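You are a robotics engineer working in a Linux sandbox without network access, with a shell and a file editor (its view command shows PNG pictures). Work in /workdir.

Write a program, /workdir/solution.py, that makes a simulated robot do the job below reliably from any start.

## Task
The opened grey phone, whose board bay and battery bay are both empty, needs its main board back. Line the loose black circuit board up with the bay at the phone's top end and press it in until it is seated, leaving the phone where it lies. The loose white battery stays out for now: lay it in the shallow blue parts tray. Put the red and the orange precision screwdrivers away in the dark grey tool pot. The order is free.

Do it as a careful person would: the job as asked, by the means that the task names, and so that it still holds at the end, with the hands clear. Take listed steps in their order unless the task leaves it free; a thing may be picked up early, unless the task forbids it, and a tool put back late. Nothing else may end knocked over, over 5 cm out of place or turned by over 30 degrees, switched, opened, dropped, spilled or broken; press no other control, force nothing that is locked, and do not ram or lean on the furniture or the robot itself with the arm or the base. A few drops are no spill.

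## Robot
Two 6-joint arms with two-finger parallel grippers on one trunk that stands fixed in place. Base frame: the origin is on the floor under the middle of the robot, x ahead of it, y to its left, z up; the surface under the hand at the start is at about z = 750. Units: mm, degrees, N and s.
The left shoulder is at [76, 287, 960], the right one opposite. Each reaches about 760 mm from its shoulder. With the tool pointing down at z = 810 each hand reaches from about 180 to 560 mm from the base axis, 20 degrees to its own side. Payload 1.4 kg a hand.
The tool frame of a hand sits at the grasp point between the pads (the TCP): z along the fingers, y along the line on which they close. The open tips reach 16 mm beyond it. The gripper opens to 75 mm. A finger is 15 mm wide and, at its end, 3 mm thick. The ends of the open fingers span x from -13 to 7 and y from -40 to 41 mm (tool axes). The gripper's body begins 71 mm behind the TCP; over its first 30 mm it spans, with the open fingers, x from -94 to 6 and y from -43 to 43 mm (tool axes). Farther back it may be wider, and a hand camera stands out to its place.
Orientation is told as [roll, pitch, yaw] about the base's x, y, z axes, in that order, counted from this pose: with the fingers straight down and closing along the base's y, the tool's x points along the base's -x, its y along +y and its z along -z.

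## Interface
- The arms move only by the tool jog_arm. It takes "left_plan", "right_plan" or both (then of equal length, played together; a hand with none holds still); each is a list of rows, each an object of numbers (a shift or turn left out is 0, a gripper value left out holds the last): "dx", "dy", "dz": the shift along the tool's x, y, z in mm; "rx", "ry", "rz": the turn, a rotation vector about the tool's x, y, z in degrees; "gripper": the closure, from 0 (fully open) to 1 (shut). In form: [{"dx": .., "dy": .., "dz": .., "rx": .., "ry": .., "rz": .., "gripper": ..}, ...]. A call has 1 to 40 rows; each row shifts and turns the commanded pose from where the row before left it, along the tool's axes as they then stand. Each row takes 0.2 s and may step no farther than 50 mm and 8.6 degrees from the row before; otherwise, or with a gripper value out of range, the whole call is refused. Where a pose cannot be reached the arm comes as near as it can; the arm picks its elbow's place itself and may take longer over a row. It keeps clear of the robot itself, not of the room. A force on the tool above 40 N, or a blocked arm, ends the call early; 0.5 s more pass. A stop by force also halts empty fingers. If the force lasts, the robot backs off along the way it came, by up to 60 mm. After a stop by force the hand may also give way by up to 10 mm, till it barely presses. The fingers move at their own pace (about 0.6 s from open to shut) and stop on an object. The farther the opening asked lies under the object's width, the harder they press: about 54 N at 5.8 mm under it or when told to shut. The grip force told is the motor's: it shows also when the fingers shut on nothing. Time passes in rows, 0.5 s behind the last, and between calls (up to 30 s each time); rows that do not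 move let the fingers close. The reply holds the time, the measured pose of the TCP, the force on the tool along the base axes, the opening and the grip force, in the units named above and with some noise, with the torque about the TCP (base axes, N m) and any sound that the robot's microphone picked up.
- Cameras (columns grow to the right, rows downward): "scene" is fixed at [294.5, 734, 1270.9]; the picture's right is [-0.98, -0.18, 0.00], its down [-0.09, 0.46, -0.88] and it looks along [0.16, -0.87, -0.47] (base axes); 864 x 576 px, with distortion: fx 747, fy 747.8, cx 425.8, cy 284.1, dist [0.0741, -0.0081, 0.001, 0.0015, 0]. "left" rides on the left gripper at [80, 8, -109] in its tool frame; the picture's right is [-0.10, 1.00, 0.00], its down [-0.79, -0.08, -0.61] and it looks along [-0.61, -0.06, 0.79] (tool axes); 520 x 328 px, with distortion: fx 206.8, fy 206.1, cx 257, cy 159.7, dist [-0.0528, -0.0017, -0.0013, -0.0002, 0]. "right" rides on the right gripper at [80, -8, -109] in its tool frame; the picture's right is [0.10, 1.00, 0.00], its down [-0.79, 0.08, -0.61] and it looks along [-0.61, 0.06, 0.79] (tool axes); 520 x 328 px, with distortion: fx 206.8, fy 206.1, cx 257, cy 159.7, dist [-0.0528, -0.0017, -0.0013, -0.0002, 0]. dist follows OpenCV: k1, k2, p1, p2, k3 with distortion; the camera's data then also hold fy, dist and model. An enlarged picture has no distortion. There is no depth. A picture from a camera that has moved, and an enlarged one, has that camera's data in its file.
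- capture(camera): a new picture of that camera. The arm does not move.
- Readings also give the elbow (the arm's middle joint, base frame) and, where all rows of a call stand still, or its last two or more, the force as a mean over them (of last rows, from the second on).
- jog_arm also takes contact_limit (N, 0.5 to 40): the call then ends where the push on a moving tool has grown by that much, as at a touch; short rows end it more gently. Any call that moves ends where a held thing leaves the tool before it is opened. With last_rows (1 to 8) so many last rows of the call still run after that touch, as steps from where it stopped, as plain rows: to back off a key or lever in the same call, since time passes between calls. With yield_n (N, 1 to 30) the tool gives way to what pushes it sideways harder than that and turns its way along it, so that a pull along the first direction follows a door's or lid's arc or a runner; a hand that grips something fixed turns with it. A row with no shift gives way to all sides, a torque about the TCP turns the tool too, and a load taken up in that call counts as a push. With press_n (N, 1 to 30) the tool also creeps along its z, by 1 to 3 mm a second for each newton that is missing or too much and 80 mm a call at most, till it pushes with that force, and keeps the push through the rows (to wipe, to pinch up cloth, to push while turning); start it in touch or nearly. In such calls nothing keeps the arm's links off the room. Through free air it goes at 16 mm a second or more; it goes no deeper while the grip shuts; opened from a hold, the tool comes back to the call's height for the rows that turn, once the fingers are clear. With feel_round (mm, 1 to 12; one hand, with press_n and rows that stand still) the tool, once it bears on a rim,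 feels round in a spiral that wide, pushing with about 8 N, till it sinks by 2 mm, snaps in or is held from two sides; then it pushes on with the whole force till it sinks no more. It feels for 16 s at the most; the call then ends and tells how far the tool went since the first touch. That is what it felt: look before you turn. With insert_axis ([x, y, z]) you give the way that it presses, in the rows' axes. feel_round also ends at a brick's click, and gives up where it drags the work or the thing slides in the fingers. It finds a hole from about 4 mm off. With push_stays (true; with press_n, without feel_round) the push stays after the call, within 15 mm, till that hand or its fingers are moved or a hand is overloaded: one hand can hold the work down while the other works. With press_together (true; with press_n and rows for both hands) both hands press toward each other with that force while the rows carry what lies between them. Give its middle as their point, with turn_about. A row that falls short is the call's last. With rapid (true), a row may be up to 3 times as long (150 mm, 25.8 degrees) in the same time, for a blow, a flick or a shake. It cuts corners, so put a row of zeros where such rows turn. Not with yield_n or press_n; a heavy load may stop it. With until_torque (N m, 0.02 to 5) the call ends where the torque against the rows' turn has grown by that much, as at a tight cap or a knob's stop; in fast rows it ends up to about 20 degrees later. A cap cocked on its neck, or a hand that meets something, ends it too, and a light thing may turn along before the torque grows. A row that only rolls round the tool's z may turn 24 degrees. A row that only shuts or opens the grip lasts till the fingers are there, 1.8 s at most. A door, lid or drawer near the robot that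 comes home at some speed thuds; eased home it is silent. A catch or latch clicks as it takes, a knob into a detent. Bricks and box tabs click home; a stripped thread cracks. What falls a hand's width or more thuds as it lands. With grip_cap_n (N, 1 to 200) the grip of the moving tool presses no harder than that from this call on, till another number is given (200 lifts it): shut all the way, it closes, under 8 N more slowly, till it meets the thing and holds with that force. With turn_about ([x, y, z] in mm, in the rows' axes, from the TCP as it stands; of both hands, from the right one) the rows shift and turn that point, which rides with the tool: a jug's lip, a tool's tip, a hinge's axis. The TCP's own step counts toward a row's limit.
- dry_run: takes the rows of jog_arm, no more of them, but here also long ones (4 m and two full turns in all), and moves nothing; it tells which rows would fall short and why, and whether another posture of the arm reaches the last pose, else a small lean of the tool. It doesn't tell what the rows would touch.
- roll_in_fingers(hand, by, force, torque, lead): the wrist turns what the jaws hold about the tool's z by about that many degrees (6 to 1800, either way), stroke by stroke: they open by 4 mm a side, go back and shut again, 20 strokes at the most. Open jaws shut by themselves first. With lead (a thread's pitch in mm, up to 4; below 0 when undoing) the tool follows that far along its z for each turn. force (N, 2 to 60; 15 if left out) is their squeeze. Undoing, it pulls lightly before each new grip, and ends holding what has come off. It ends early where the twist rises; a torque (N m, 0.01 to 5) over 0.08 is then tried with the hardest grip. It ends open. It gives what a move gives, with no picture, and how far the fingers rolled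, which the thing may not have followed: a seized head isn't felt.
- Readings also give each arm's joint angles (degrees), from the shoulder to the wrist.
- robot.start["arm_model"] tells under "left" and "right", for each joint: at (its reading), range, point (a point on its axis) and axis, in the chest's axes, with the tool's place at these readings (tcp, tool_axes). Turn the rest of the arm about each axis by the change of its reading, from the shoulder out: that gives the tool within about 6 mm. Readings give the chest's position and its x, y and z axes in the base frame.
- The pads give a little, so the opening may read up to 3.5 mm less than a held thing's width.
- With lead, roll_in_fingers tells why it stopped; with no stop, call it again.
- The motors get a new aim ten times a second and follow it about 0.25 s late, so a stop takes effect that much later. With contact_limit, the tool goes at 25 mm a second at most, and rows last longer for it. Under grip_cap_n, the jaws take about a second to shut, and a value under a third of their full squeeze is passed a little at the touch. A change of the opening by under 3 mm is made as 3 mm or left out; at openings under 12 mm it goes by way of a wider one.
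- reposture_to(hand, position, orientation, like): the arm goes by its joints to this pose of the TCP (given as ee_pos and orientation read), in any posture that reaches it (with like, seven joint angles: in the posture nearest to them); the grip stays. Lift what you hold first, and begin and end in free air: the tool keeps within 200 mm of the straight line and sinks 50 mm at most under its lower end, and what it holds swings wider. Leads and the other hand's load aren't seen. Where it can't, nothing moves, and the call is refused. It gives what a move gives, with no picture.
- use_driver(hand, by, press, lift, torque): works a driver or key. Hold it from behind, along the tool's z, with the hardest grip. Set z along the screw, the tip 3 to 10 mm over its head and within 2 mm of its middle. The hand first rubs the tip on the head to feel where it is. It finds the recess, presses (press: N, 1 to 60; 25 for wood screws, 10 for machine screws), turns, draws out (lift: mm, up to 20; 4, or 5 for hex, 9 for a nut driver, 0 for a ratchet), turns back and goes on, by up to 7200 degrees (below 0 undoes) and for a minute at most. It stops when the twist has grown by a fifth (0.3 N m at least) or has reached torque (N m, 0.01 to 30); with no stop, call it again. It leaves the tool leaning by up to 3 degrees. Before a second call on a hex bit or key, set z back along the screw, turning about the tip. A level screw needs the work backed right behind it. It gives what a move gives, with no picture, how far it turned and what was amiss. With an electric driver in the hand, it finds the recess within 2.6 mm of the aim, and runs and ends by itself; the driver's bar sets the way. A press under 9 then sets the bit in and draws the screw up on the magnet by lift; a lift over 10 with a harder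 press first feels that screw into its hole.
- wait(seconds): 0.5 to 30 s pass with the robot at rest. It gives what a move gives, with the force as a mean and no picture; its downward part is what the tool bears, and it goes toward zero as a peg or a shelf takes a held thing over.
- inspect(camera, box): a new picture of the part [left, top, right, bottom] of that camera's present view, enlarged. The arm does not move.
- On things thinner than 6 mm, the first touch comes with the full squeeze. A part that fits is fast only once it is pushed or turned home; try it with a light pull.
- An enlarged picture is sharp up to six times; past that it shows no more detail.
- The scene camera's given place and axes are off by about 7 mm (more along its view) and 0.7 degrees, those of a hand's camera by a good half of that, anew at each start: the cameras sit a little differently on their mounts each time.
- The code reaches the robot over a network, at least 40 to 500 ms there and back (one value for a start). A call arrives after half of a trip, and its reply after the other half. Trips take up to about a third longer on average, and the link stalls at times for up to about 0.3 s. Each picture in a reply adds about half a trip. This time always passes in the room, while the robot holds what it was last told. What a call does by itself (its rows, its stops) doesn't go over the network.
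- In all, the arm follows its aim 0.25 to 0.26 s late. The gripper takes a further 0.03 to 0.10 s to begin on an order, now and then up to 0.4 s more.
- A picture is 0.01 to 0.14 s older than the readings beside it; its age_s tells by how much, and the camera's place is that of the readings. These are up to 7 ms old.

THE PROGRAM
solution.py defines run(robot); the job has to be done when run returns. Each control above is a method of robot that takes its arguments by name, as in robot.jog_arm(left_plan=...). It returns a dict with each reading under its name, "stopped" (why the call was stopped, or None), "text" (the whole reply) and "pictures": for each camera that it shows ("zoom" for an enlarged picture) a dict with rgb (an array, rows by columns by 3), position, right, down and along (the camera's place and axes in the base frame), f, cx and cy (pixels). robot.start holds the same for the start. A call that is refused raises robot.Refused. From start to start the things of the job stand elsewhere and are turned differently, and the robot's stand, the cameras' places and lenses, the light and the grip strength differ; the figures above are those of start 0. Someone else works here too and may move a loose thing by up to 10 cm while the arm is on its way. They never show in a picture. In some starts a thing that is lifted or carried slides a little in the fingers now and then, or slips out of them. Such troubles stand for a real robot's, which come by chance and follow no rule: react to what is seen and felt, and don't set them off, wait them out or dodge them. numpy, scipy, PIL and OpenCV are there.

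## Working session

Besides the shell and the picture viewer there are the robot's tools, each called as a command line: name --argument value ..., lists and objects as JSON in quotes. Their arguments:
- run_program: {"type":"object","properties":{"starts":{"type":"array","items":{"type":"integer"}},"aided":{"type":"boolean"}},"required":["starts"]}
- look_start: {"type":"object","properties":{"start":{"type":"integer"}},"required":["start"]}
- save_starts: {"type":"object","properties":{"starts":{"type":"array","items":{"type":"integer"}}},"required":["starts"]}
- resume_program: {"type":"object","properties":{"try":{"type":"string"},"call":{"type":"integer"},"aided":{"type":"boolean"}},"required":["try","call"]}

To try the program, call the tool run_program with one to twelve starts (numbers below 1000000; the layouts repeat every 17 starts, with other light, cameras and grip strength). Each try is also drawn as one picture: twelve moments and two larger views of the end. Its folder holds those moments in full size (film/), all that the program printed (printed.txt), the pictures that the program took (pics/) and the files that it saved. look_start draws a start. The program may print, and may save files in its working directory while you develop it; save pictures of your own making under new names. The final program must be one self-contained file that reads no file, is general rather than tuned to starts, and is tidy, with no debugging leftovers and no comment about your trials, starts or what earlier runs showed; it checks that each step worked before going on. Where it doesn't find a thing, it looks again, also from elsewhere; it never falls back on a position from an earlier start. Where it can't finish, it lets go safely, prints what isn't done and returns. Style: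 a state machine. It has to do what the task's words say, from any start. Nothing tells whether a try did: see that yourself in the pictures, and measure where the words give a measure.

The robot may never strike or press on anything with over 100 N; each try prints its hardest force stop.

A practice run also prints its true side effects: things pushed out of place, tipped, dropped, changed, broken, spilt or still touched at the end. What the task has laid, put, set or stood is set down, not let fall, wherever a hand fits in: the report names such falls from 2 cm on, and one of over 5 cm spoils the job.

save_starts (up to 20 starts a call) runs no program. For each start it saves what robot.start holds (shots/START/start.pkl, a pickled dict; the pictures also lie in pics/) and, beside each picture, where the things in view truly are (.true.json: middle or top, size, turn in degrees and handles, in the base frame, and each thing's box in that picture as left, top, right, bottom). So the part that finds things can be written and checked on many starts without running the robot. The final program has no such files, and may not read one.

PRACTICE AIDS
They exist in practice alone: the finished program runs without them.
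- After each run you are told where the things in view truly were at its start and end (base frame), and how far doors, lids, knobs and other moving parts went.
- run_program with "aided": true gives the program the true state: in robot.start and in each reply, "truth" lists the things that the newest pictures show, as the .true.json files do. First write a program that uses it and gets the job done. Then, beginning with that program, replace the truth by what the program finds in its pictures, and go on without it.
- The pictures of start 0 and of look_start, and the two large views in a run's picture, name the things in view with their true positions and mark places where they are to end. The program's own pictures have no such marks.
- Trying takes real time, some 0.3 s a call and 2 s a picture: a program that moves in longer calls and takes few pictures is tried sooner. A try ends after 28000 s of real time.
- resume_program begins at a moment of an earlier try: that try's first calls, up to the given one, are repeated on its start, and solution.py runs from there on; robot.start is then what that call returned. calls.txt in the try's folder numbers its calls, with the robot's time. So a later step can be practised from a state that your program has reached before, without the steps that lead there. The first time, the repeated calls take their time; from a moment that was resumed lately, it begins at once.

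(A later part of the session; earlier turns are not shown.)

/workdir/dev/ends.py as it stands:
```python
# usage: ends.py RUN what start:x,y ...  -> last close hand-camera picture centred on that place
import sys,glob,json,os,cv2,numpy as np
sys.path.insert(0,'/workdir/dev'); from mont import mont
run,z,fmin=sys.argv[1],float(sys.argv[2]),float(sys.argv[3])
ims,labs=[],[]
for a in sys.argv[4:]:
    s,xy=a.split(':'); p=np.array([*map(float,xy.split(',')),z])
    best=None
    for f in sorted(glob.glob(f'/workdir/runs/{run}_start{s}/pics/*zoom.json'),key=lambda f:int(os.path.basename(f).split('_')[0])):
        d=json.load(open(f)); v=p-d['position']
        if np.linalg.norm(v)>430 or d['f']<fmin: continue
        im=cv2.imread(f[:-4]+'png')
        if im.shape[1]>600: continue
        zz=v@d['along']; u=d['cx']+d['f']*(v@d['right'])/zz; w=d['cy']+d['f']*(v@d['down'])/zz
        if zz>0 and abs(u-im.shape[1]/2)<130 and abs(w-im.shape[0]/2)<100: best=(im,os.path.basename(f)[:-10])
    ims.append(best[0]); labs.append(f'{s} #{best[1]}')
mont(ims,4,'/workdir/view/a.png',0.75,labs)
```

View /workdir/view/a.png

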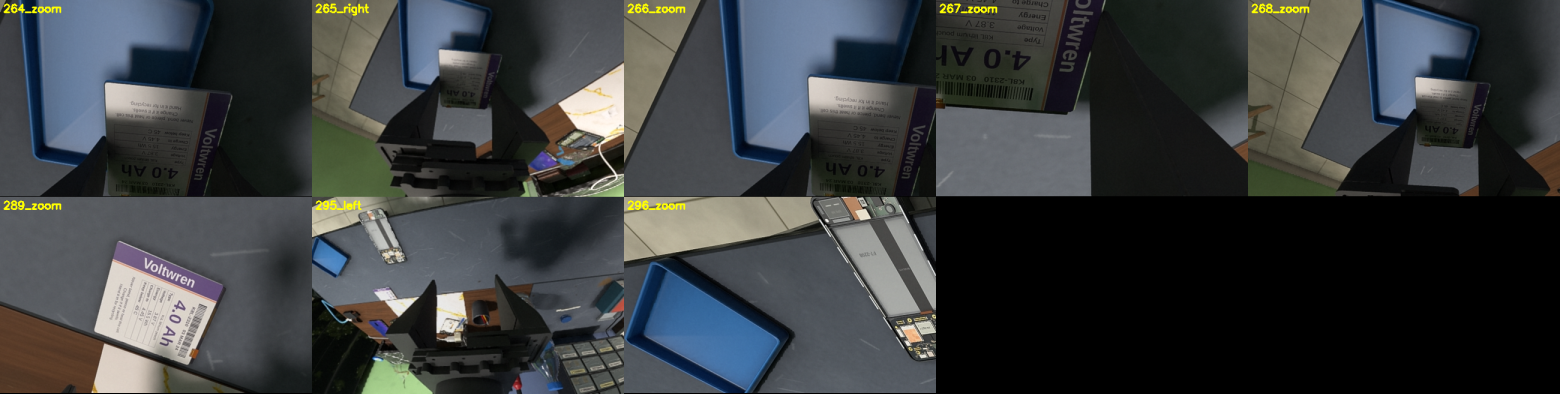

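run_program --starts '[436,437,438,439,440,441,442,443,444,445,446,447]'

```text
start 436: the program ran to its end; ended at 334 s after 252 calls; force stops 0; side effects: none; picture: runs/051_start436/film.png
truly, at the start (base frame, mm): red precision screwdriver middle [399.0, 306.0, 754.0], turned -90.0 degrees; grey tool pot middle [735.0, 345.0, 790.0], turned -101.0 degrees; orange precision screwdriver middle [514.0, 30.0, 755.0], turned -8.0 degrees; white phone battery middle [530.0, -49.0, 752.0], turned 0.0 degrees; blue parts tray top [377.0, -94.0, 752.0], turned 88.0 degrees; opened grey phone middle [332.0, 70.0, 753.0], turned -90.0 degrees; blue parts tray middle [377.0, -94.0, 758.0], turned 92.0 degrees; black head mount plate middle [624.0, -294.0, 758.0], turned -86.0 degrees; short side strap middle [622.0, -259.0, 757.0]; black head strap middle [668.0, -296.0, 759.0]; light blue taped cable middle [636.0, -453.0, 713.0]; black main board middle [519.0, 210.0, 752.0], turned -90.0 degrees; loudspeaker module middle [268.0, 50.0, 754.0], turned -90.0 degrees; blue bottle cap middle [638.0, 479.0, 1061.0], turned -50.0 degrees; large water bottle middle [638.0, 479.0, 907.0], turned -50.0 degrees; purple back cover middle [765.0, -214.0, 758.0], turned 89.0 degrees
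truly, at the end (base frame, mm): red precision screwdriver middle [738.0, 342.0, 796.0], turned -126.0 degrees; grey tool pot middle [736.0, 346.0, 790.0], turned -101.0 degrees; orange precision screwdriver middle [741.0, 350.0, 798.0], turned 108.0 degrees; white phone battery middle [378.0, -95.0, 756.0], turned -178.0 degrees; blue parts tray top [377.0, -94.0, 752.0], turned 88.0 degrees; opened grey phone middle [332.0, 70.0, 753.0], turned -90.0 degrees; blue bottle cap middle [638.0, 479.0, 1061.0], turned -50.0 degrees
truly, parts that move: clear swing hood turns from 0 (shut) to 72 (open) degrees: -0 at the start, -0 to -0 on the way, -0 at the end; black phone power key slides from 0 (shut) to 1 (open) mm: -0 at the start, -0 to -0 on the way, -0 at the end; watch bracelet end turns from 0 (shut) to 100 (open) degrees: -0 at the start, -0 to -0 on the way, -0 at the end
the main board has snapped into its bay
the red screwdriver stands in the pot
the orange screwdriver stands in the pot
the battery lies flat in the tray
all is done

start 437: the program ran to its end; ended at 325 s after 257 calls; force stops 0; side effects: none; picture: runs/051_start437/film.png
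truly, at the start (base frame, mm): red precision screwdriver middle [349.0, 156.0, 754.0], turned -90.0 degrees; grey tool pot middle [585.0, 201.0, 790.0], turned 32.0 degrees; orange precision screwdriver middle [464.0, -121.0, 755.0], turned -8.0 degrees; white phone battery middle [480.0, -199.0, 752.0], turned 0.0 degrees; blue parts tray top [310.0, -340.0, 752.0], turned -74.0 degrees; opened grey phone middle [282.0, -80.0, 753.0], turned -90.0 degrees; loudspeaker module middle [218.0, -100.0, 754.0], turned -90.0 degrees; blue parts tray middle [310.0, -340.0, 758.0], turned -71.0 degrees; black main board middle [469.0, 60.0, 752.0], turned -90.0 degrees; blue bottle cap middle [588.0, 329.0, 1061.0], turned -50.0 degrees; used tissue wad middle [646.0, -151.0, 753.0]; large water bottle middle [588.0, 329.0, 907.0], turned -50.0 degrees
truly, at the end (base frame, mm): red precision screwdriver middle [588.0, 203.0, 796.0], turned -12.0 degrees; grey tool pot middle [586.0, 201.0, 790.0], turned 32.0 degrees; orange precision screwdriver middle [588.0, 214.0, 800.0], turned 35.0 degrees; white phone battery middle [308.0, -344.0, 756.0], turned -160.0 degrees; blue parts tray top [309.0, -340.0, 752.0], turned -74.0 degrees; opened grey phone middle [282.0, -80.0, 753.0], turned -90.0 degrees; blue parts tray middle [309.0, -340.0, 758.0], turned -70.0 degrees; black head mount plate middle [574.0, -445.0, 758.0], turned -86.0 degrees; short side strap middle [572.0, -409.0, 757.0]; blue bottle cap middle [588.0, 329.0, 1061.0], turned -50.0 degrees
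truly, parts that move: clear swing hood turns from 0 (shut) to 72 (open) degrees: -0 at the start, -0 to -0 on the way, -0 at the end; warmer switch slides from 0 (shut) to 16 (open) mm: -0 at the start, -0 to -0 on the way, -0 at the end; watch bracelet end turns from 0 (shut) to 100 (open) degrees: -0 at the start, -0 to -0 on the way, -0 at the end
the main board has snapped into its bay
the red screwdriver stands in the pot
the orange screwdriver stands in the pot
the battery lies flat in the tray
all is done

start 438: the program ran to its end; ended at 398 s after 265 calls; force stops 0; side effects: none; picture: runs/051_start438/film.png
truly, at the start (base frame, mm): red precision screwdriver middle [399.0, 206.0, 754.0], turned -90.0 degrees; grey tool pot middle [596.0, 254.0, 790.0], turned -73.0 degrees; orange precision screwdriver middle [514.0, -70.0, 755.0], turned -8.0 degrees; white phone battery middle [530.0, -149.0, 752.0], turned 0.0 degrees; blue parts tray top [407.0, -206.0, 752.0], turned -44.0 degrees; opened grey phone middle [332.0, -30.0, 753.0], turned -90.0 degrees; loudspeaker module middle [268.0, -50.0, 754.0], turned -90.0 degrees; blue parts tray middle [407.0, -206.0, 758.0], turned -40.0 degrees; blue bottle cap middle [638.0, 379.0, 1061.0], turned -50.0 degrees; large water bottle middle [638.0, 379.0, 907.0], turned -50.0 degrees; black main board middle [519.0, 110.0, 752.0], turned -90.0 degrees
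truly, at the end (base frame, mm): red precision screwdriver middle [599.0, 254.0, 796.0], turned -173.0 degrees; grey tool pot middle [597.0, 254.0, 790.0], turned -74.0 degrees; orange precision screwdriver middle [594.0, 261.0, 798.0], turned -33.0 degrees; white phone battery middle [409.0, -211.0, 756.0], turned -130.0 degrees; blue parts tray top [405.0, -208.0, 752.0], turned -44.0 degrees; opened grey phone middle [332.0, -30.0, 753.0], turned -90.0 degrees; blue parts tray middle [405.0, -208.0, 758.0], turned -40.0 degrees
truly, parts that move: clear swing hood turns from 0 (shut) to 72 (open) degrees: -0 at the start, -0 to -0 on the way, -0 at the end; watch bracelet end turns from 0 (shut) to 100 (open) degrees: -0 at the start, -0 to -0 on the way, -0 at the end
the main board has snapped into its bay
the red screwdriver stands in the pot
the orange screwdriver stands in the pot
the battery lies flat in the tray
all is done

start 439: the program ran to its end; ended at 388 s after 256 calls; force stops 0; side effects: none; picture: runs/051_start439/film.png
truly, at the start (base frame, mm): red precision screwdriver middle [349.0, 206.0, 754.0], turned -90.0 degrees; grey tool pot middle [567.0, 181.0, 790.0], turned -178.0 degrees; orange precision screwdriver middle [464.0, -71.0, 755.0], turned -8.0 degrees; white phone battery middle [480.0, -149.0, 752.0], turned 0.0 degrees; blue parts tray top [332.0, -296.0, 752.0], turned -85.0 degrees; opened grey phone middle [282.0, -30.0, 753.0], turned -90.0 degrees; loudspeaker module middle [218.0, -50.0, 754.0], turned -90.0 degrees; blue parts tray middle [332.0, -296.0, 758.0], turned -81.0 degrees; black main board middle [469.0, 110.0, 752.0], turned -90.0 degrees; short side strap middle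 [572.0, -359.0, 757.0]; used tissue wad middle [646.0, -101.0, 753.0]; blue bottle cap middle [588.0, 379.0, 1061.0], turned -50.0 degrees
truly, at the end (base frame, mm): red precision screwdriver middle [570.0, 178.0, 796.0], turned 142.0 degrees; grey tool pot middle [569.0, 182.0, 790.0], turned -178.0 degrees; orange precision screwdriver middle [566.0, 189.0, 796.0], turned 93.0 degrees; white phone battery middle [328.0, -297.0, 756.0], turned -172.0 degrees; blue parts tray top [332.0, -296.0, 752.0], turned -85.0 degrees; opened grey phone middle [282.0, -30.0, 753.0], turned -90.0 degrees; blue parts tray middle [332.0, -296.0, 758.0], turned -81.0 degrees; blue bottle cap middle [588.0, 379.0, 1061.0], turned -50.0 degrees; large water bottle middle [588.0, 379.0, 907.0], turned -50.0 degrees
truly, parts that move: clear swing hood turns from 0 (shut) to 72 (open) degrees: -0 at the start, -0 to -0 on the way, -0 at the end; watch bracelet end turns from 0 (shut) to 100 (open) degrees: -0 at the start, -0 to -0 on the way, -0 at the end; black phone power key slides from 0 (shut) to 1 (open) mm: -0 at the start, -0 to -0 on the way, -0 at the end
the main board has snapped into its bay
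check_pot: the tool pot is not where it was
the red screwdriver stands in the pot
the orange screwdriver stands in the pot
the battery lies flat in the tray
all is done

start 440: the program ran to its end; ended at 294 s after 212 calls; force stops 0; side effects: none; picture: runs/051_start440/film.png
truly, at the start (base frame, mm): red precision screwdriver middle [299.0, 206.0, 754.0], turned -90.0 degrees; grey tool pot middle [518.0, 208.0, 790.0], turned 102.0 degrees; orange precision screwdriver middle [414.0, -71.0, 755.0], turned -8.0 degrees; white phone battery middle [430.0, -149.0, 752.0], turned 0.0 degrees; blue parts tray top [301.0, -267.0, 752.0], turned -77.0 degrees; opened grey phone middle [232.0, -30.0, 753.0], turned -90.0 degrees; blue parts tray middle [301.0, -267.0, 758.0], turned -74.0 degrees; black main board middle [419.0, 110.0, 752.0], turned -90.0 degrees; loudspeaker module middle [168.0, -50.0, 754.0], turned -90.0 degrees; blue bottle cap middle [538.0, 379.0, 1061.0], turned -50.0 degrees; large water bottle middle [538.0, 379.0, 907.0], turned -50.0 degrees; used tissue wad middle [596.0, -101.0, 753.0]; short side strap middle [522.0, -359.0, 757.0]; green main board middle [616.0, -200.0, 755.0], turned 112.0 degrees; black head mount plate middle [524.0, -395.0, 758.0], turned -86.0 degrees; steel wristwatch middle [732.0, 162.0, 899.0], turned -62.0 degrees
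truly, at the end (base frame, mm): grey tool pot middle [519.0, 209.0, 790.0], turned 102.0 degrees; orange precision screwdriver middle [512.0, 213.0, 799.0], turned 52.0 degrees; white phone battery middle [299.0, -270.0, 756.0], turned -164.0 degrees; blue parts tray top [301.0, -267.0, 752.0], turned -77.0 degrees; opened grey phone middle [232.0, -30.0, 753.0], turned -90.0 degrees; blue parts tray middle [301.0, -267.0, 758.0], turned -74.0 degrees; blue bottle cap middle [538.0, 379.0, 1061.0], turned -50.0 degrees; large water bottle middle [538.0, 379.0, 907.0], turned -50.0 degrees; black head mount plate middle [524.0, -395.0, 758.0], turned -86.0 degrees; short side strap middle [522.0, -359.0, 757.0]; light blue taped cable middle [536.0, -553.0, 713.0]; black head strap middle [568.0, -397.0, 759.0]
truly, parts that move: black phone power key slides from 0 (shut) to 1 (open) mm: -0 at the start, -0 to -0 on the way, -0 at the end; clear swing hood turns from 0 (shut) to 72 (open) degrees: -0 at the start, -0 to -0 on the way, -0 at the end; watch bracelet end turns from 0 (shut) to 100 (open) degrees: -0 at the start, -0 to -0 on the way, -0 at the end
the main board has snapped into its bay
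the red screwdriver stands in the pot
the orange screwdriver stands in the pot
the battery lies flat in the tray
all is done

start 441: the program ran to its end; ended at 317 s after 210 calls; force stops 0; side effects: none; picture: runs/051_start441/film.png
truly, at the start (base frame, mm): red precision screwdriver middle [349.0, 256.0, 754.0], turned -90.0 degrees; grey tool pot middle [530.0, 299.0, 790.0], turned -48.0 degrees; orange precision screwdriver middle [464.0, -21.0, 755.0], turned -8.0 degrees; white phone battery middle [480.0, -99.0, 752.0], turned 0.0 degrees; blue parts tray top [313.0, -138.0, 752.0], turned 41.0 degrees; opened grey phone middle [282.0, 20.0, 753.0], turned -90.0 degrees; blue parts tray middle [313.0, -138.0, 758.0], turned 44.0 degrees; loudspeaker module middle [218.0, 0.0, 754.0], turned -90.0 degrees; black main board middle [469.0, 160.0, 752.0], turned -90.0 degrees; blue bottle cap middle [588.0, 429.0, 1061.0], turned -50.0 degrees; large water bottle middle [588.0, 429.0, 907.0], turned -50.0 degrees
truly, at the end (base frame, mm): red precision screwdriver middle [534.0, 294.0, 796.0], turned 42.0 degrees; grey tool pot middle [530.0, 299.0, 790.0], turned -48.0 degrees; orange precision screwdriver middle [531.0, 311.0, 796.0], turned -33.0 degrees; white phone battery middle [315.0, -137.0, 756.0], turned -46.0 degrees; blue parts tray top [313.0, -138.0, 752.0], turned 41.0 degrees; opened grey phone middle [282.0, 20.0, 753.0], turned -90.0 degrees; blue bottle cap middle [588.0, 429.0, 1061.0], turned -50.0 degrees; large water bottle middle [588.0, 429.0, 907.0], turned -50.0 degrees
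truly, parts that move: clear swing hood turns from 0 (shut) to 72 (open) degrees: -0 at the start, -0 to -0 on the way, -0 at the end; black phone power key slides from 0 (shut) to 1 (open) mm: -0 at the start, -0 to -0 on the way, -0 at the end; watch bracelet end turns from 0 (shut) to 100 (open) degrees: -0 at the start, -0 to -0 on the way, -0 at the end
the main board has snapped into its bay
the red screwdriver stands in the pot
the orange screwdriver stands in the pot
the battery lies flat in the tray
all is done

start 442: the program ran to its end; ended at 313 s after 205 calls; force stops 0; side effects: none; picture: runs/051_start442/film.png
truly, at the start (base frame, mm): red precision screwdriver middle [349.0, 206.0, 754.0], turned -90.0 degrees; grey tool pot middle [549.0, 218.0, 790.0], turned 36.0 degrees; orange precision screwdriver middle [464.0, -71.0, 755.0], turned -8.0 degrees; white phone battery middle [480.0, -149.0, 752.0], turned 0.0 degrees; blue parts tray top [320.0, -285.0, 752.0], turned -15.0 degrees; opened grey phone middle [282.0, -30.0, 753.0], turned -90.0 degrees; blue parts tray middle [320.0, -285.0, 758.0], turned -11.0 degrees; loudspeaker module middle [218.0, -50.0, 754.0], turned -90.0 degrees; black main board middle [469.0, 110.0, 752.0], turned -90.0 degrees; short side strap middle [572.0, -359.0, 757.0]; used tissue wad middle [646.0, -101.0, 753.0]; blue bottle cap middle [588.0, 379.0, 1061.0], turned -50.0 degrees; black head mount plate middle [574.0, -395.0, 758.0], turned -86.0 degrees
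truly, at the end (base frame, mm): red precision screwdriver middle [553.0, 217.0, 796.0], turned -111.0 degrees; grey tool pot middle [550.0, 218.0, 790.0], turned 36.0 degrees; orange precision screwdriver middle [548.0, 223.0, 798.0], turned -82.0 degrees; white phone battery middle [321.0, -288.0, 756.0], turned -101.0 degrees; blue parts tray top [320.0, -285.0, 752.0], turned -15.0 degrees; opened grey phone middle [282.0, -30.0, 753.0], turned -90.0 degrees; blue parts tray middle [320.0, -285.0, 758.0], turned -11.0 degrees; blue bottle cap middle [588.0, 376.0, 1061.0], turned -51.0 degrees; large water bottle middle [588.0, 376.0, 907.0], turned -51.0 degrees
truly, parts that move: clear swing hood turns from 0 (shut) to 72 (open) degrees: -0 at the start, -0 to -0 on the way, -0 at the end
the main board has snapped into its bay
the red screwdriver stands in the pot
the orange screwdriver stands in the pot
the battery lies flat in the tray
all is done

start 443: the program ran to its end; ended at 328 s after 235 calls; force stops 0; side effects: none; picture: runs/051_start443/film.png
truly, at the start (base frame, mm): red precision screwdriver middle [349.0, 256.0, 754.0], turned -90.0 degrees; grey tool pot middle [625.0, 311.0, 790.0], turned -116.0 degrees; orange precision screwdriver middle [464.0, -21.0, 755.0], turned -8.0 degrees; white phone battery middle [480.0, -99.0, 752.0], turned 0.0 degrees; blue parts tray top [396.0, -222.0, 752.0], turned 72.0 degrees; opened grey phone middle [282.0, 20.0, 753.0], turned -90.0 degrees; loudspeaker module middle [218.0, 0.0, 754.0], turned -90.0 degrees; blue parts tray middle [396.0, -222.0, 758.0], turned 76.0 degrees; black main board middle [469.0, 160.0, 752.0], turned -90.0 degrees; blue bottle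 cap middle [588.0, 429.0, 1061.0], turned -50.0 degrees; large water bottle middle [588.0, 429.0, 907.0], turned -50.0 degrees
truly, at the end (base frame, mm): red precision screwdriver middle [630.0, 318.0, 796.0], turned -140.0 degrees; grey tool pot middle [629.0, 316.0, 790.0], turned -118.0 degrees; orange precision screwdriver middle [622.0, 322.0, 799.0], turned 169.0 degrees; white phone battery middle [397.0, -223.0, 756.0], turned -14.0 degrees; blue parts tray top [397.0, -222.0, 752.0], turned 72.0 degrees; opened grey phone middle [282.0, 20.0, 753.0], turned -90.0 degrees; blue bottle cap middle [588.0, 429.0, 1061.0], turned -50.0 degrees; large water bottle middle [588.0, 429.0, 907.0], turned -50.0 degrees; blue parts tray middle [397.0, -222.0, 758.0], turned 76.0 degrees
truly, parts that move: clear swing hood turns from 0 (shut) to 72 (open) degrees: -0 at the start, -0 to -0 on the way, -0 at the end; watch bracelet end turns from 0 (shut) to 100 (open) degrees: -0 at the start, -0 to -0 on the way, -0 at the end
the main board has snapped into its bay
the red screwdriver stands in the pot
the orange screwdriver stands in the pot
the battery lies flat in the tray
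all is done

start 444: the program ran to its end; ended at 481 s after 319 calls; force stops 0; side effects: none; picture: runs/051_start444/film.png
truly, at the start (base frame, mm): red precision screwdriver middle [399.0, 256.0, 754.0], turned -90.0 degrees; grey tool pot middle [604.0, 237.0, 790.0], turned 45.0 degrees; orange precision screwdriver middle [514.0, -21.0, 755.0], turned -8.0 degrees; white phone battery middle [530.0, -99.0, 752.0], turned 0.0 degrees; blue parts tray top [423.0, -151.0, 752.0], turned 99.0 degrees; opened grey phone middle [332.0, 20.0, 753.0], turned -90.0 degrees; loudspeaker module middle [268.0, 0.0, 754.0], turned -90.0 degrees; blue parts tray middle [423.0, -151.0, 758.0], turned 103.0 degrees; black main board middle [519.0, 160.0, 752.0], turned -90.0 degrees; blue bottle cap middle [638.0, 429.0, 1061.0], turned -50.0 degrees
truly, at the end (base frame, mm): red precision screwdriver middle [611.0, 240.0, 796.0], turned -148.0 degrees; grey tool pot middle [609.0, 237.0, 790.0], turned 45.0 degrees; orange precision screwdriver middle [608.0, 229.0, 796.0], turned 38.0 degrees; white phone battery middle [423.0, -151.0, 756.0], turned 14.0 degrees; blue parts tray top [421.0, -152.0, 752.0], turned 100.0 degrees; opened grey phone middle [331.0, 21.0, 753.0], turned -90.0 degrees; blue bottle cap middle [638.0, 429.0, 1061.0], turned -50.0 degrees; large water bottle middle [638.0, 429.0, 907.0], turned -50.0 degrees
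truly, parts that move: clear swing hood turns from 0 (shut) to 72 (open) degrees: -0 at the start, -0 to -0 on the way, -0 at the end; watch bracelet end turns from 0 (shut) to 100 (open) degrees: -0 at the start, -0 to -0 on the way, -0 at the end; grey phone power key slides from 0 (shut) to 1 (open) mm: -0 at the start, -0 to -0 on the way, -0 at the end
the main board has snapped into its bay
the red screwdriver stands in the pot
the orange screwdriver stands in the pot
take: stopped in row 6 (right hand): the held thing left the tool; the commanded pose is now the measured one
the battery lies flat in the tray
all is done

start 445: the program ran to its end; ended at 338 s after 273 calls; force stops 0; side effects: none; picture: runs/051_start445/film.png
truly, at the start (base frame, mm): red precision screwdriver middle [299.0, 306.0, 754.0], turned -90.0 degrees; grey tool pot middle [485.0, 334.0, 790.0], turned 55.0 degrees; orange precision screwdriver middle [414.0, 30.0, 755.0], turned -8.0 degrees; white phone battery middle [430.0, -49.0, 752.0], turned 0.0 degrees; blue parts tray top [399.0, -137.0, 752.0], turned -4.0 degrees; opened grey phone middle [232.0, 70.0, 753.0], turned -90.0 degrees; black head mount plate middle [524.0, -294.0, 758.0], turned -86.0 degrees; short side strap middle [522.0, -259.0, 757.0]; blue parts tray middle [399.0, -137.0, 758.0], turned 0.0 degrees; black head strap middle [568.0, -296.0, 759.0]; light blue taped cable middle [536.0, -453.0, 713.0]; black main board middle [419.0, 210.0, 752.0], turned -90.0 degrees; purple back cover middle [665.0, -214.0, 758.0], turned 89.0 degrees; dark blue phone middle [664.0, -205.0, 754.0], turned 90.0 degrees; green main board middle [616.0, -100.0, 755.0], turned 112.0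 degrees; blue bottle cap middle [538.0, 479.0, 1061.0], turned -50.0 degrees
truly, at the end (base frame, mm): red precision screwdriver middle [491.0, 338.0, 796.0], turned -138.0 degrees; grey tool pot middle [489.0, 334.0, 790.0], turned 54.0 degrees; orange precision screwdriver middle [484.0, 335.0, 799.0], turned 40.0 degrees; white phone battery middle [404.0, -140.0, 756.0], turned -90.0 degrees; blue parts tray top [398.0, -140.0, 752.0], turned -4.0 degrees; opened grey phone middle [232.0, 70.0, 753.0], turned -90.0 degrees; blue bottle cap middle [538.0, 479.0, 1061.0], turned -50.0 degrees; large water bottle middle [538.0, 479.0, 907.0], turned -50.0 degrees; light blue taped cable middle [536.0, -453.0, 713.0]
truly, parts that move: black phone power key slides from 0 (shut) to 1 (open) mm: -0 at the start, -0 to -0 on the way, -0 at the end; clear swing hood turns from 0 (shut) to 72 (open) degrees: -0 at the start, -0 to -0 on the way, -0 at the end; watch bracelet end turns from 0 (shut) to 100 (open) degrees: -0 at the start, -0 to -0 on the way, -0 at the end
the main board has snapped into its bay
the red screwdriver stands in the pot
the orange screwdriver stands in the pot
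lay_in_tray: stopped in row 7 (right hand): the held thing left the tool; the commanded pose is now the measured one
lay_in_tray: stopped in row 6 (right hand): the held thing left the tool; the commanded pose is now the measured one
the battery lies flat in the tray
all is done

start 446: the program ran to its end; ended at 531 s after 372 calls; force stops 0; side effects: none; picture: runs/051_start446/film.png
truly, at the start (base frame, mm): red precision screwdriver middle [499.0, 256.0, 754.0], turned -90.0 degrees; grey tool pot middle [734.0, 286.0, 790.0], turned 53.0 degrees; orange precision screwdriver middle [614.0, -20.0, 755.0], turned -8.0 degrees; white phone battery middle [630.0, -99.0, 752.0], turned 0.0 degrees; blue parts tray top [533.0, -227.0, 752.0], turned -140.0 degrees; opened grey phone middle [432.0, 20.0, 753.0], turned -90.0 degrees; loudspeaker module middle [368.0, 0.0, 754.0], turned -90.0 degrees; blue parts tray middle [533.0, -227.0, 758.0], turned -137.0 degrees
truly, at the end (base frame, mm): red precision screwdriver middle [737.0, 289.0, 796.0], turned 56.0 degrees; grey tool pot middle [735.0, 286.0, 790.0], turned 53.0 degrees; orange precision screwdriver middle [731.0, 298.0, 796.0], turned 32.0 degrees; white phone battery middle [536.0, -230.0, 756.0], turned -47.0 degrees; blue parts tray top [536.0, -230.0, 752.0], turned -140.0 degrees; opened grey phone middle [429.0, 23.0, 753.0], turned -91.0 degrees
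truly, parts that move: grey phone power key slides from 0 (shut) to 1 (open) mm: -0 at the start, -0 to -0 on the way, -0 at the end; clear swing hood turns from 0 (shut) to 72 (open) degrees: -0 at the start, -0 to -0 on the way, -0 at the end; watch bracelet end turns from 0 (shut) to 100 (open) degrees: -0 at the start, -0 to -0 on the way, -0 at the end
the main board has snapped into its bay
the red screwdriver stands in the pot
the orange screwdriver stands in the pot
the battery lies flat in the tray
all is done

start 447: the program ran to its end; ended at 297 s after 215 calls; force stops 0; side effects: none; picture: runs/051_start447/film.png
truly, at the start (base frame, mm): red precision screwdriver middle [299.0, 256.0, 754.0], turned -90.0 degrees; grey tool pot middle [480.0, 243.0, 790.0], turned -172.0 degrees; orange precision screwdriver middle [414.0, -21.0, 755.0], turned -8.0 degrees; white phone battery middle [430.0, -99.0, 752.0], turned 0.0 degrees; blue parts tray top [324.0, -246.0, 752.0], turned -146.0 degrees; opened grey phone middle [232.0, 20.0, 753.0], turned -90.0 degrees; loudspeaker module middle [168.0, 0.0, 754.0], turned -90.0 degrees; black main board middle [419.0, 160.0, 752.0], turned -90.0 degrees; blue parts tray middle [324.0, -246.0, 758.0], turned -142.0 degrees; blue bottle cap middle [538.0, 429.0, 1061.0], turned -50.0 degrees; large water bottle middle [538.0, 429.0, 907.0], turned -50.0 degrees; used tissue wad middle [596.0, -51.0, 753.0]; short side strap middle [522.0, -309.0, 757.0]; green main board middle [616.0, -150.0, 755.0], turned 112.0 degrees
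truly, at the end (base frame, mm): red precision screwdriver middle [487.0, 251.0, 796.0], turned -132.0 degrees; grey tool pot middle [483.0, 249.0, 790.0], turned -171.0 degrees; orange precision screwdriver middle [487.0, 239.0, 796.0], turned 25.0 degrees; white phone battery middle [328.0, -248.0, 756.0], turned -52.0 degrees; blue parts tray top [325.0, -247.0, 752.0], turned -145.0 degrees; opened grey phone middle [232.0, 20.0, 753.0], turned -90.0 degrees; blue bottle cap middle [538.0, 429.0, 1061.0], turned -50.0 degrees; large water bottle middle [538.0, 429.0, 907.0], turned -50.0 degrees; blue parts tray middle [325.0, -247.0, 758.0], turned -142.0 degrees; black head mount plate middle [524.0, -345.0, 758.0], turned -86.0 degrees; light blue taped cable middle [536.0, -503.0, 713.0]; short side strap middle [522.0, -309.0, 757.0]
truly, parts that move: clear swing hood turns from 0 (shut) to 72 (open) degrees: -0 at the start, -0 to -0 on the way, -0 at the end; grey phone power key slides from 0 (shut) to 1 (open) mm: -0 at the start, -0 to -0 on the way, -0 at the end
the main board has snapped into its bay
the red screwdriver stands in the pot
the orange screwdriver stands in the pot
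the battery lies flat in the tray
all is done
```

```bash
cd /workdir
python3 dev/ends.py 051 830 350 436:736,346 437:586,201 438:597,254 439:569,182 440:519,209 441:530,299 442:550,218 443:629,316 444:609,237 445:489,334 446:735,286 447:483,249; cp view/a.png view/pots.png
python3 dev/ends.py 051 755 350 436:382,70 437:332,-80 438:382,-30 439:332,-30 440:282,-30 441:332,20 442:332,-30 443:332,20 444:381,21 445:282,70 446:479,22 447:282,20; cp view/a.png view/bays.png
cmp solution.py dev/final_v5.py && cmp solution.py runs/051_start447/solution.py && cmp solution.py runs/050_start424/solution.py && echo "solution.py is the tested build"
grep -nE "open\(|pickle|truth|DEV|\.json|imread|start [0-9]" solution.py
```

```text
solution.py is the tested build
```

View /workdir/view/pots.png

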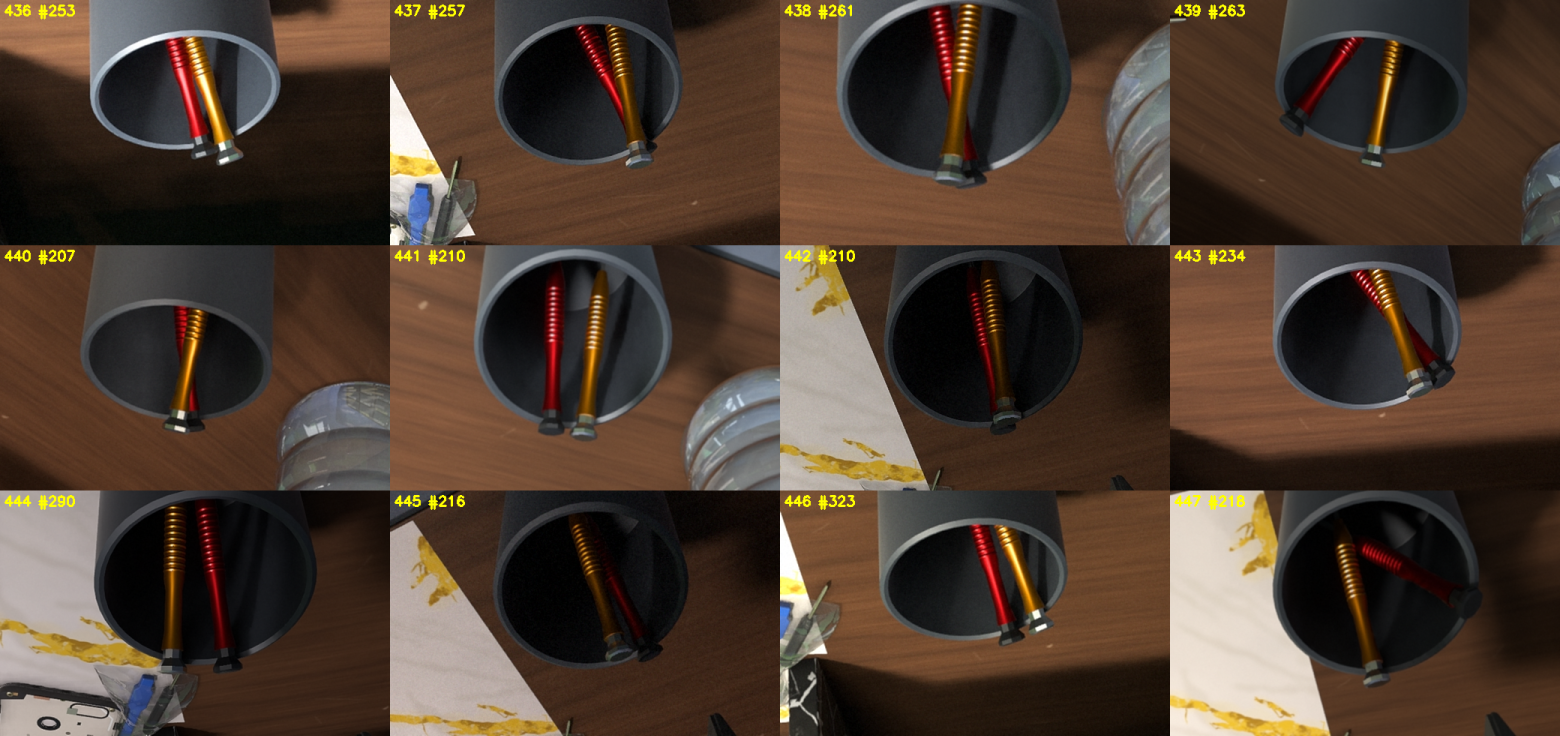

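View /workdir/view/bays.png

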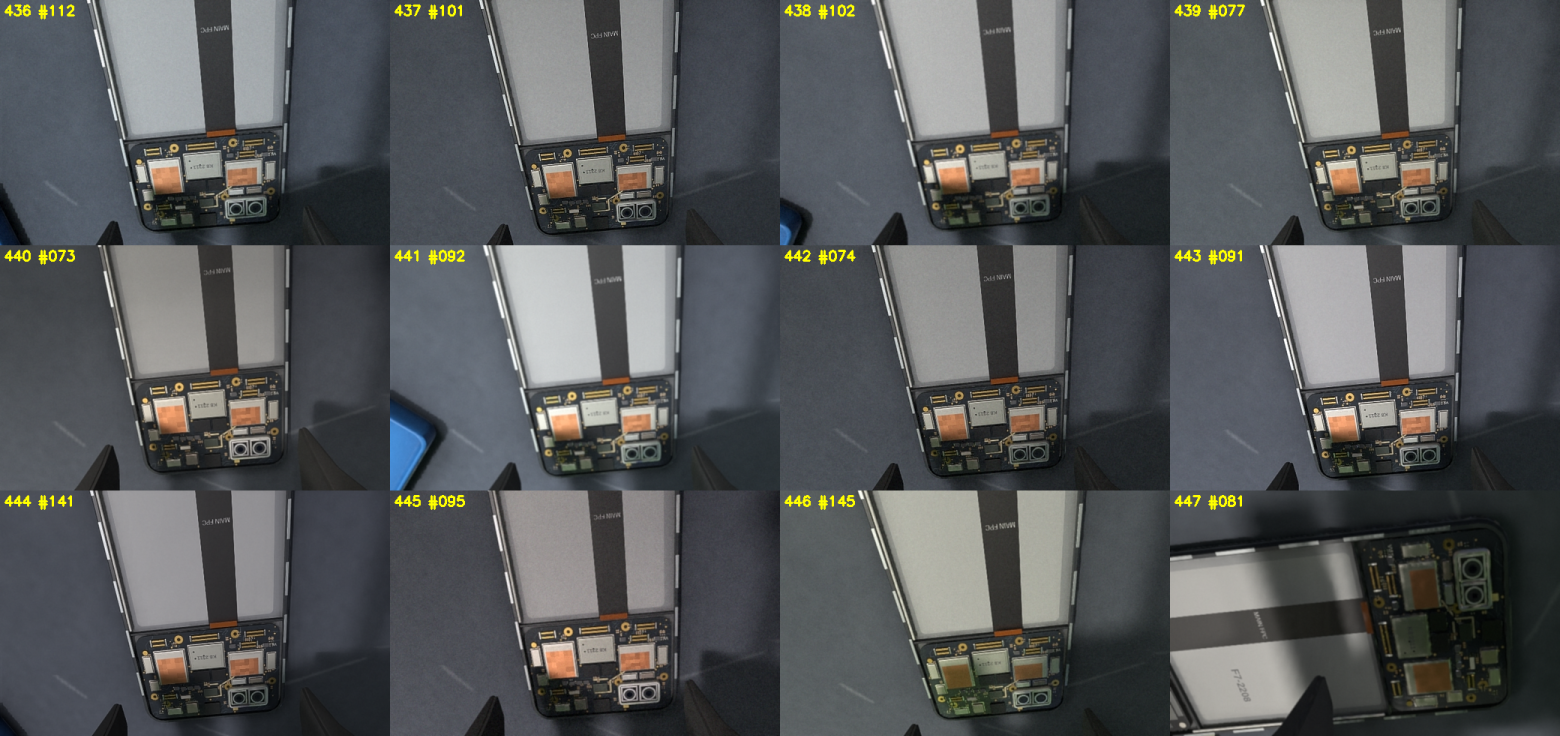

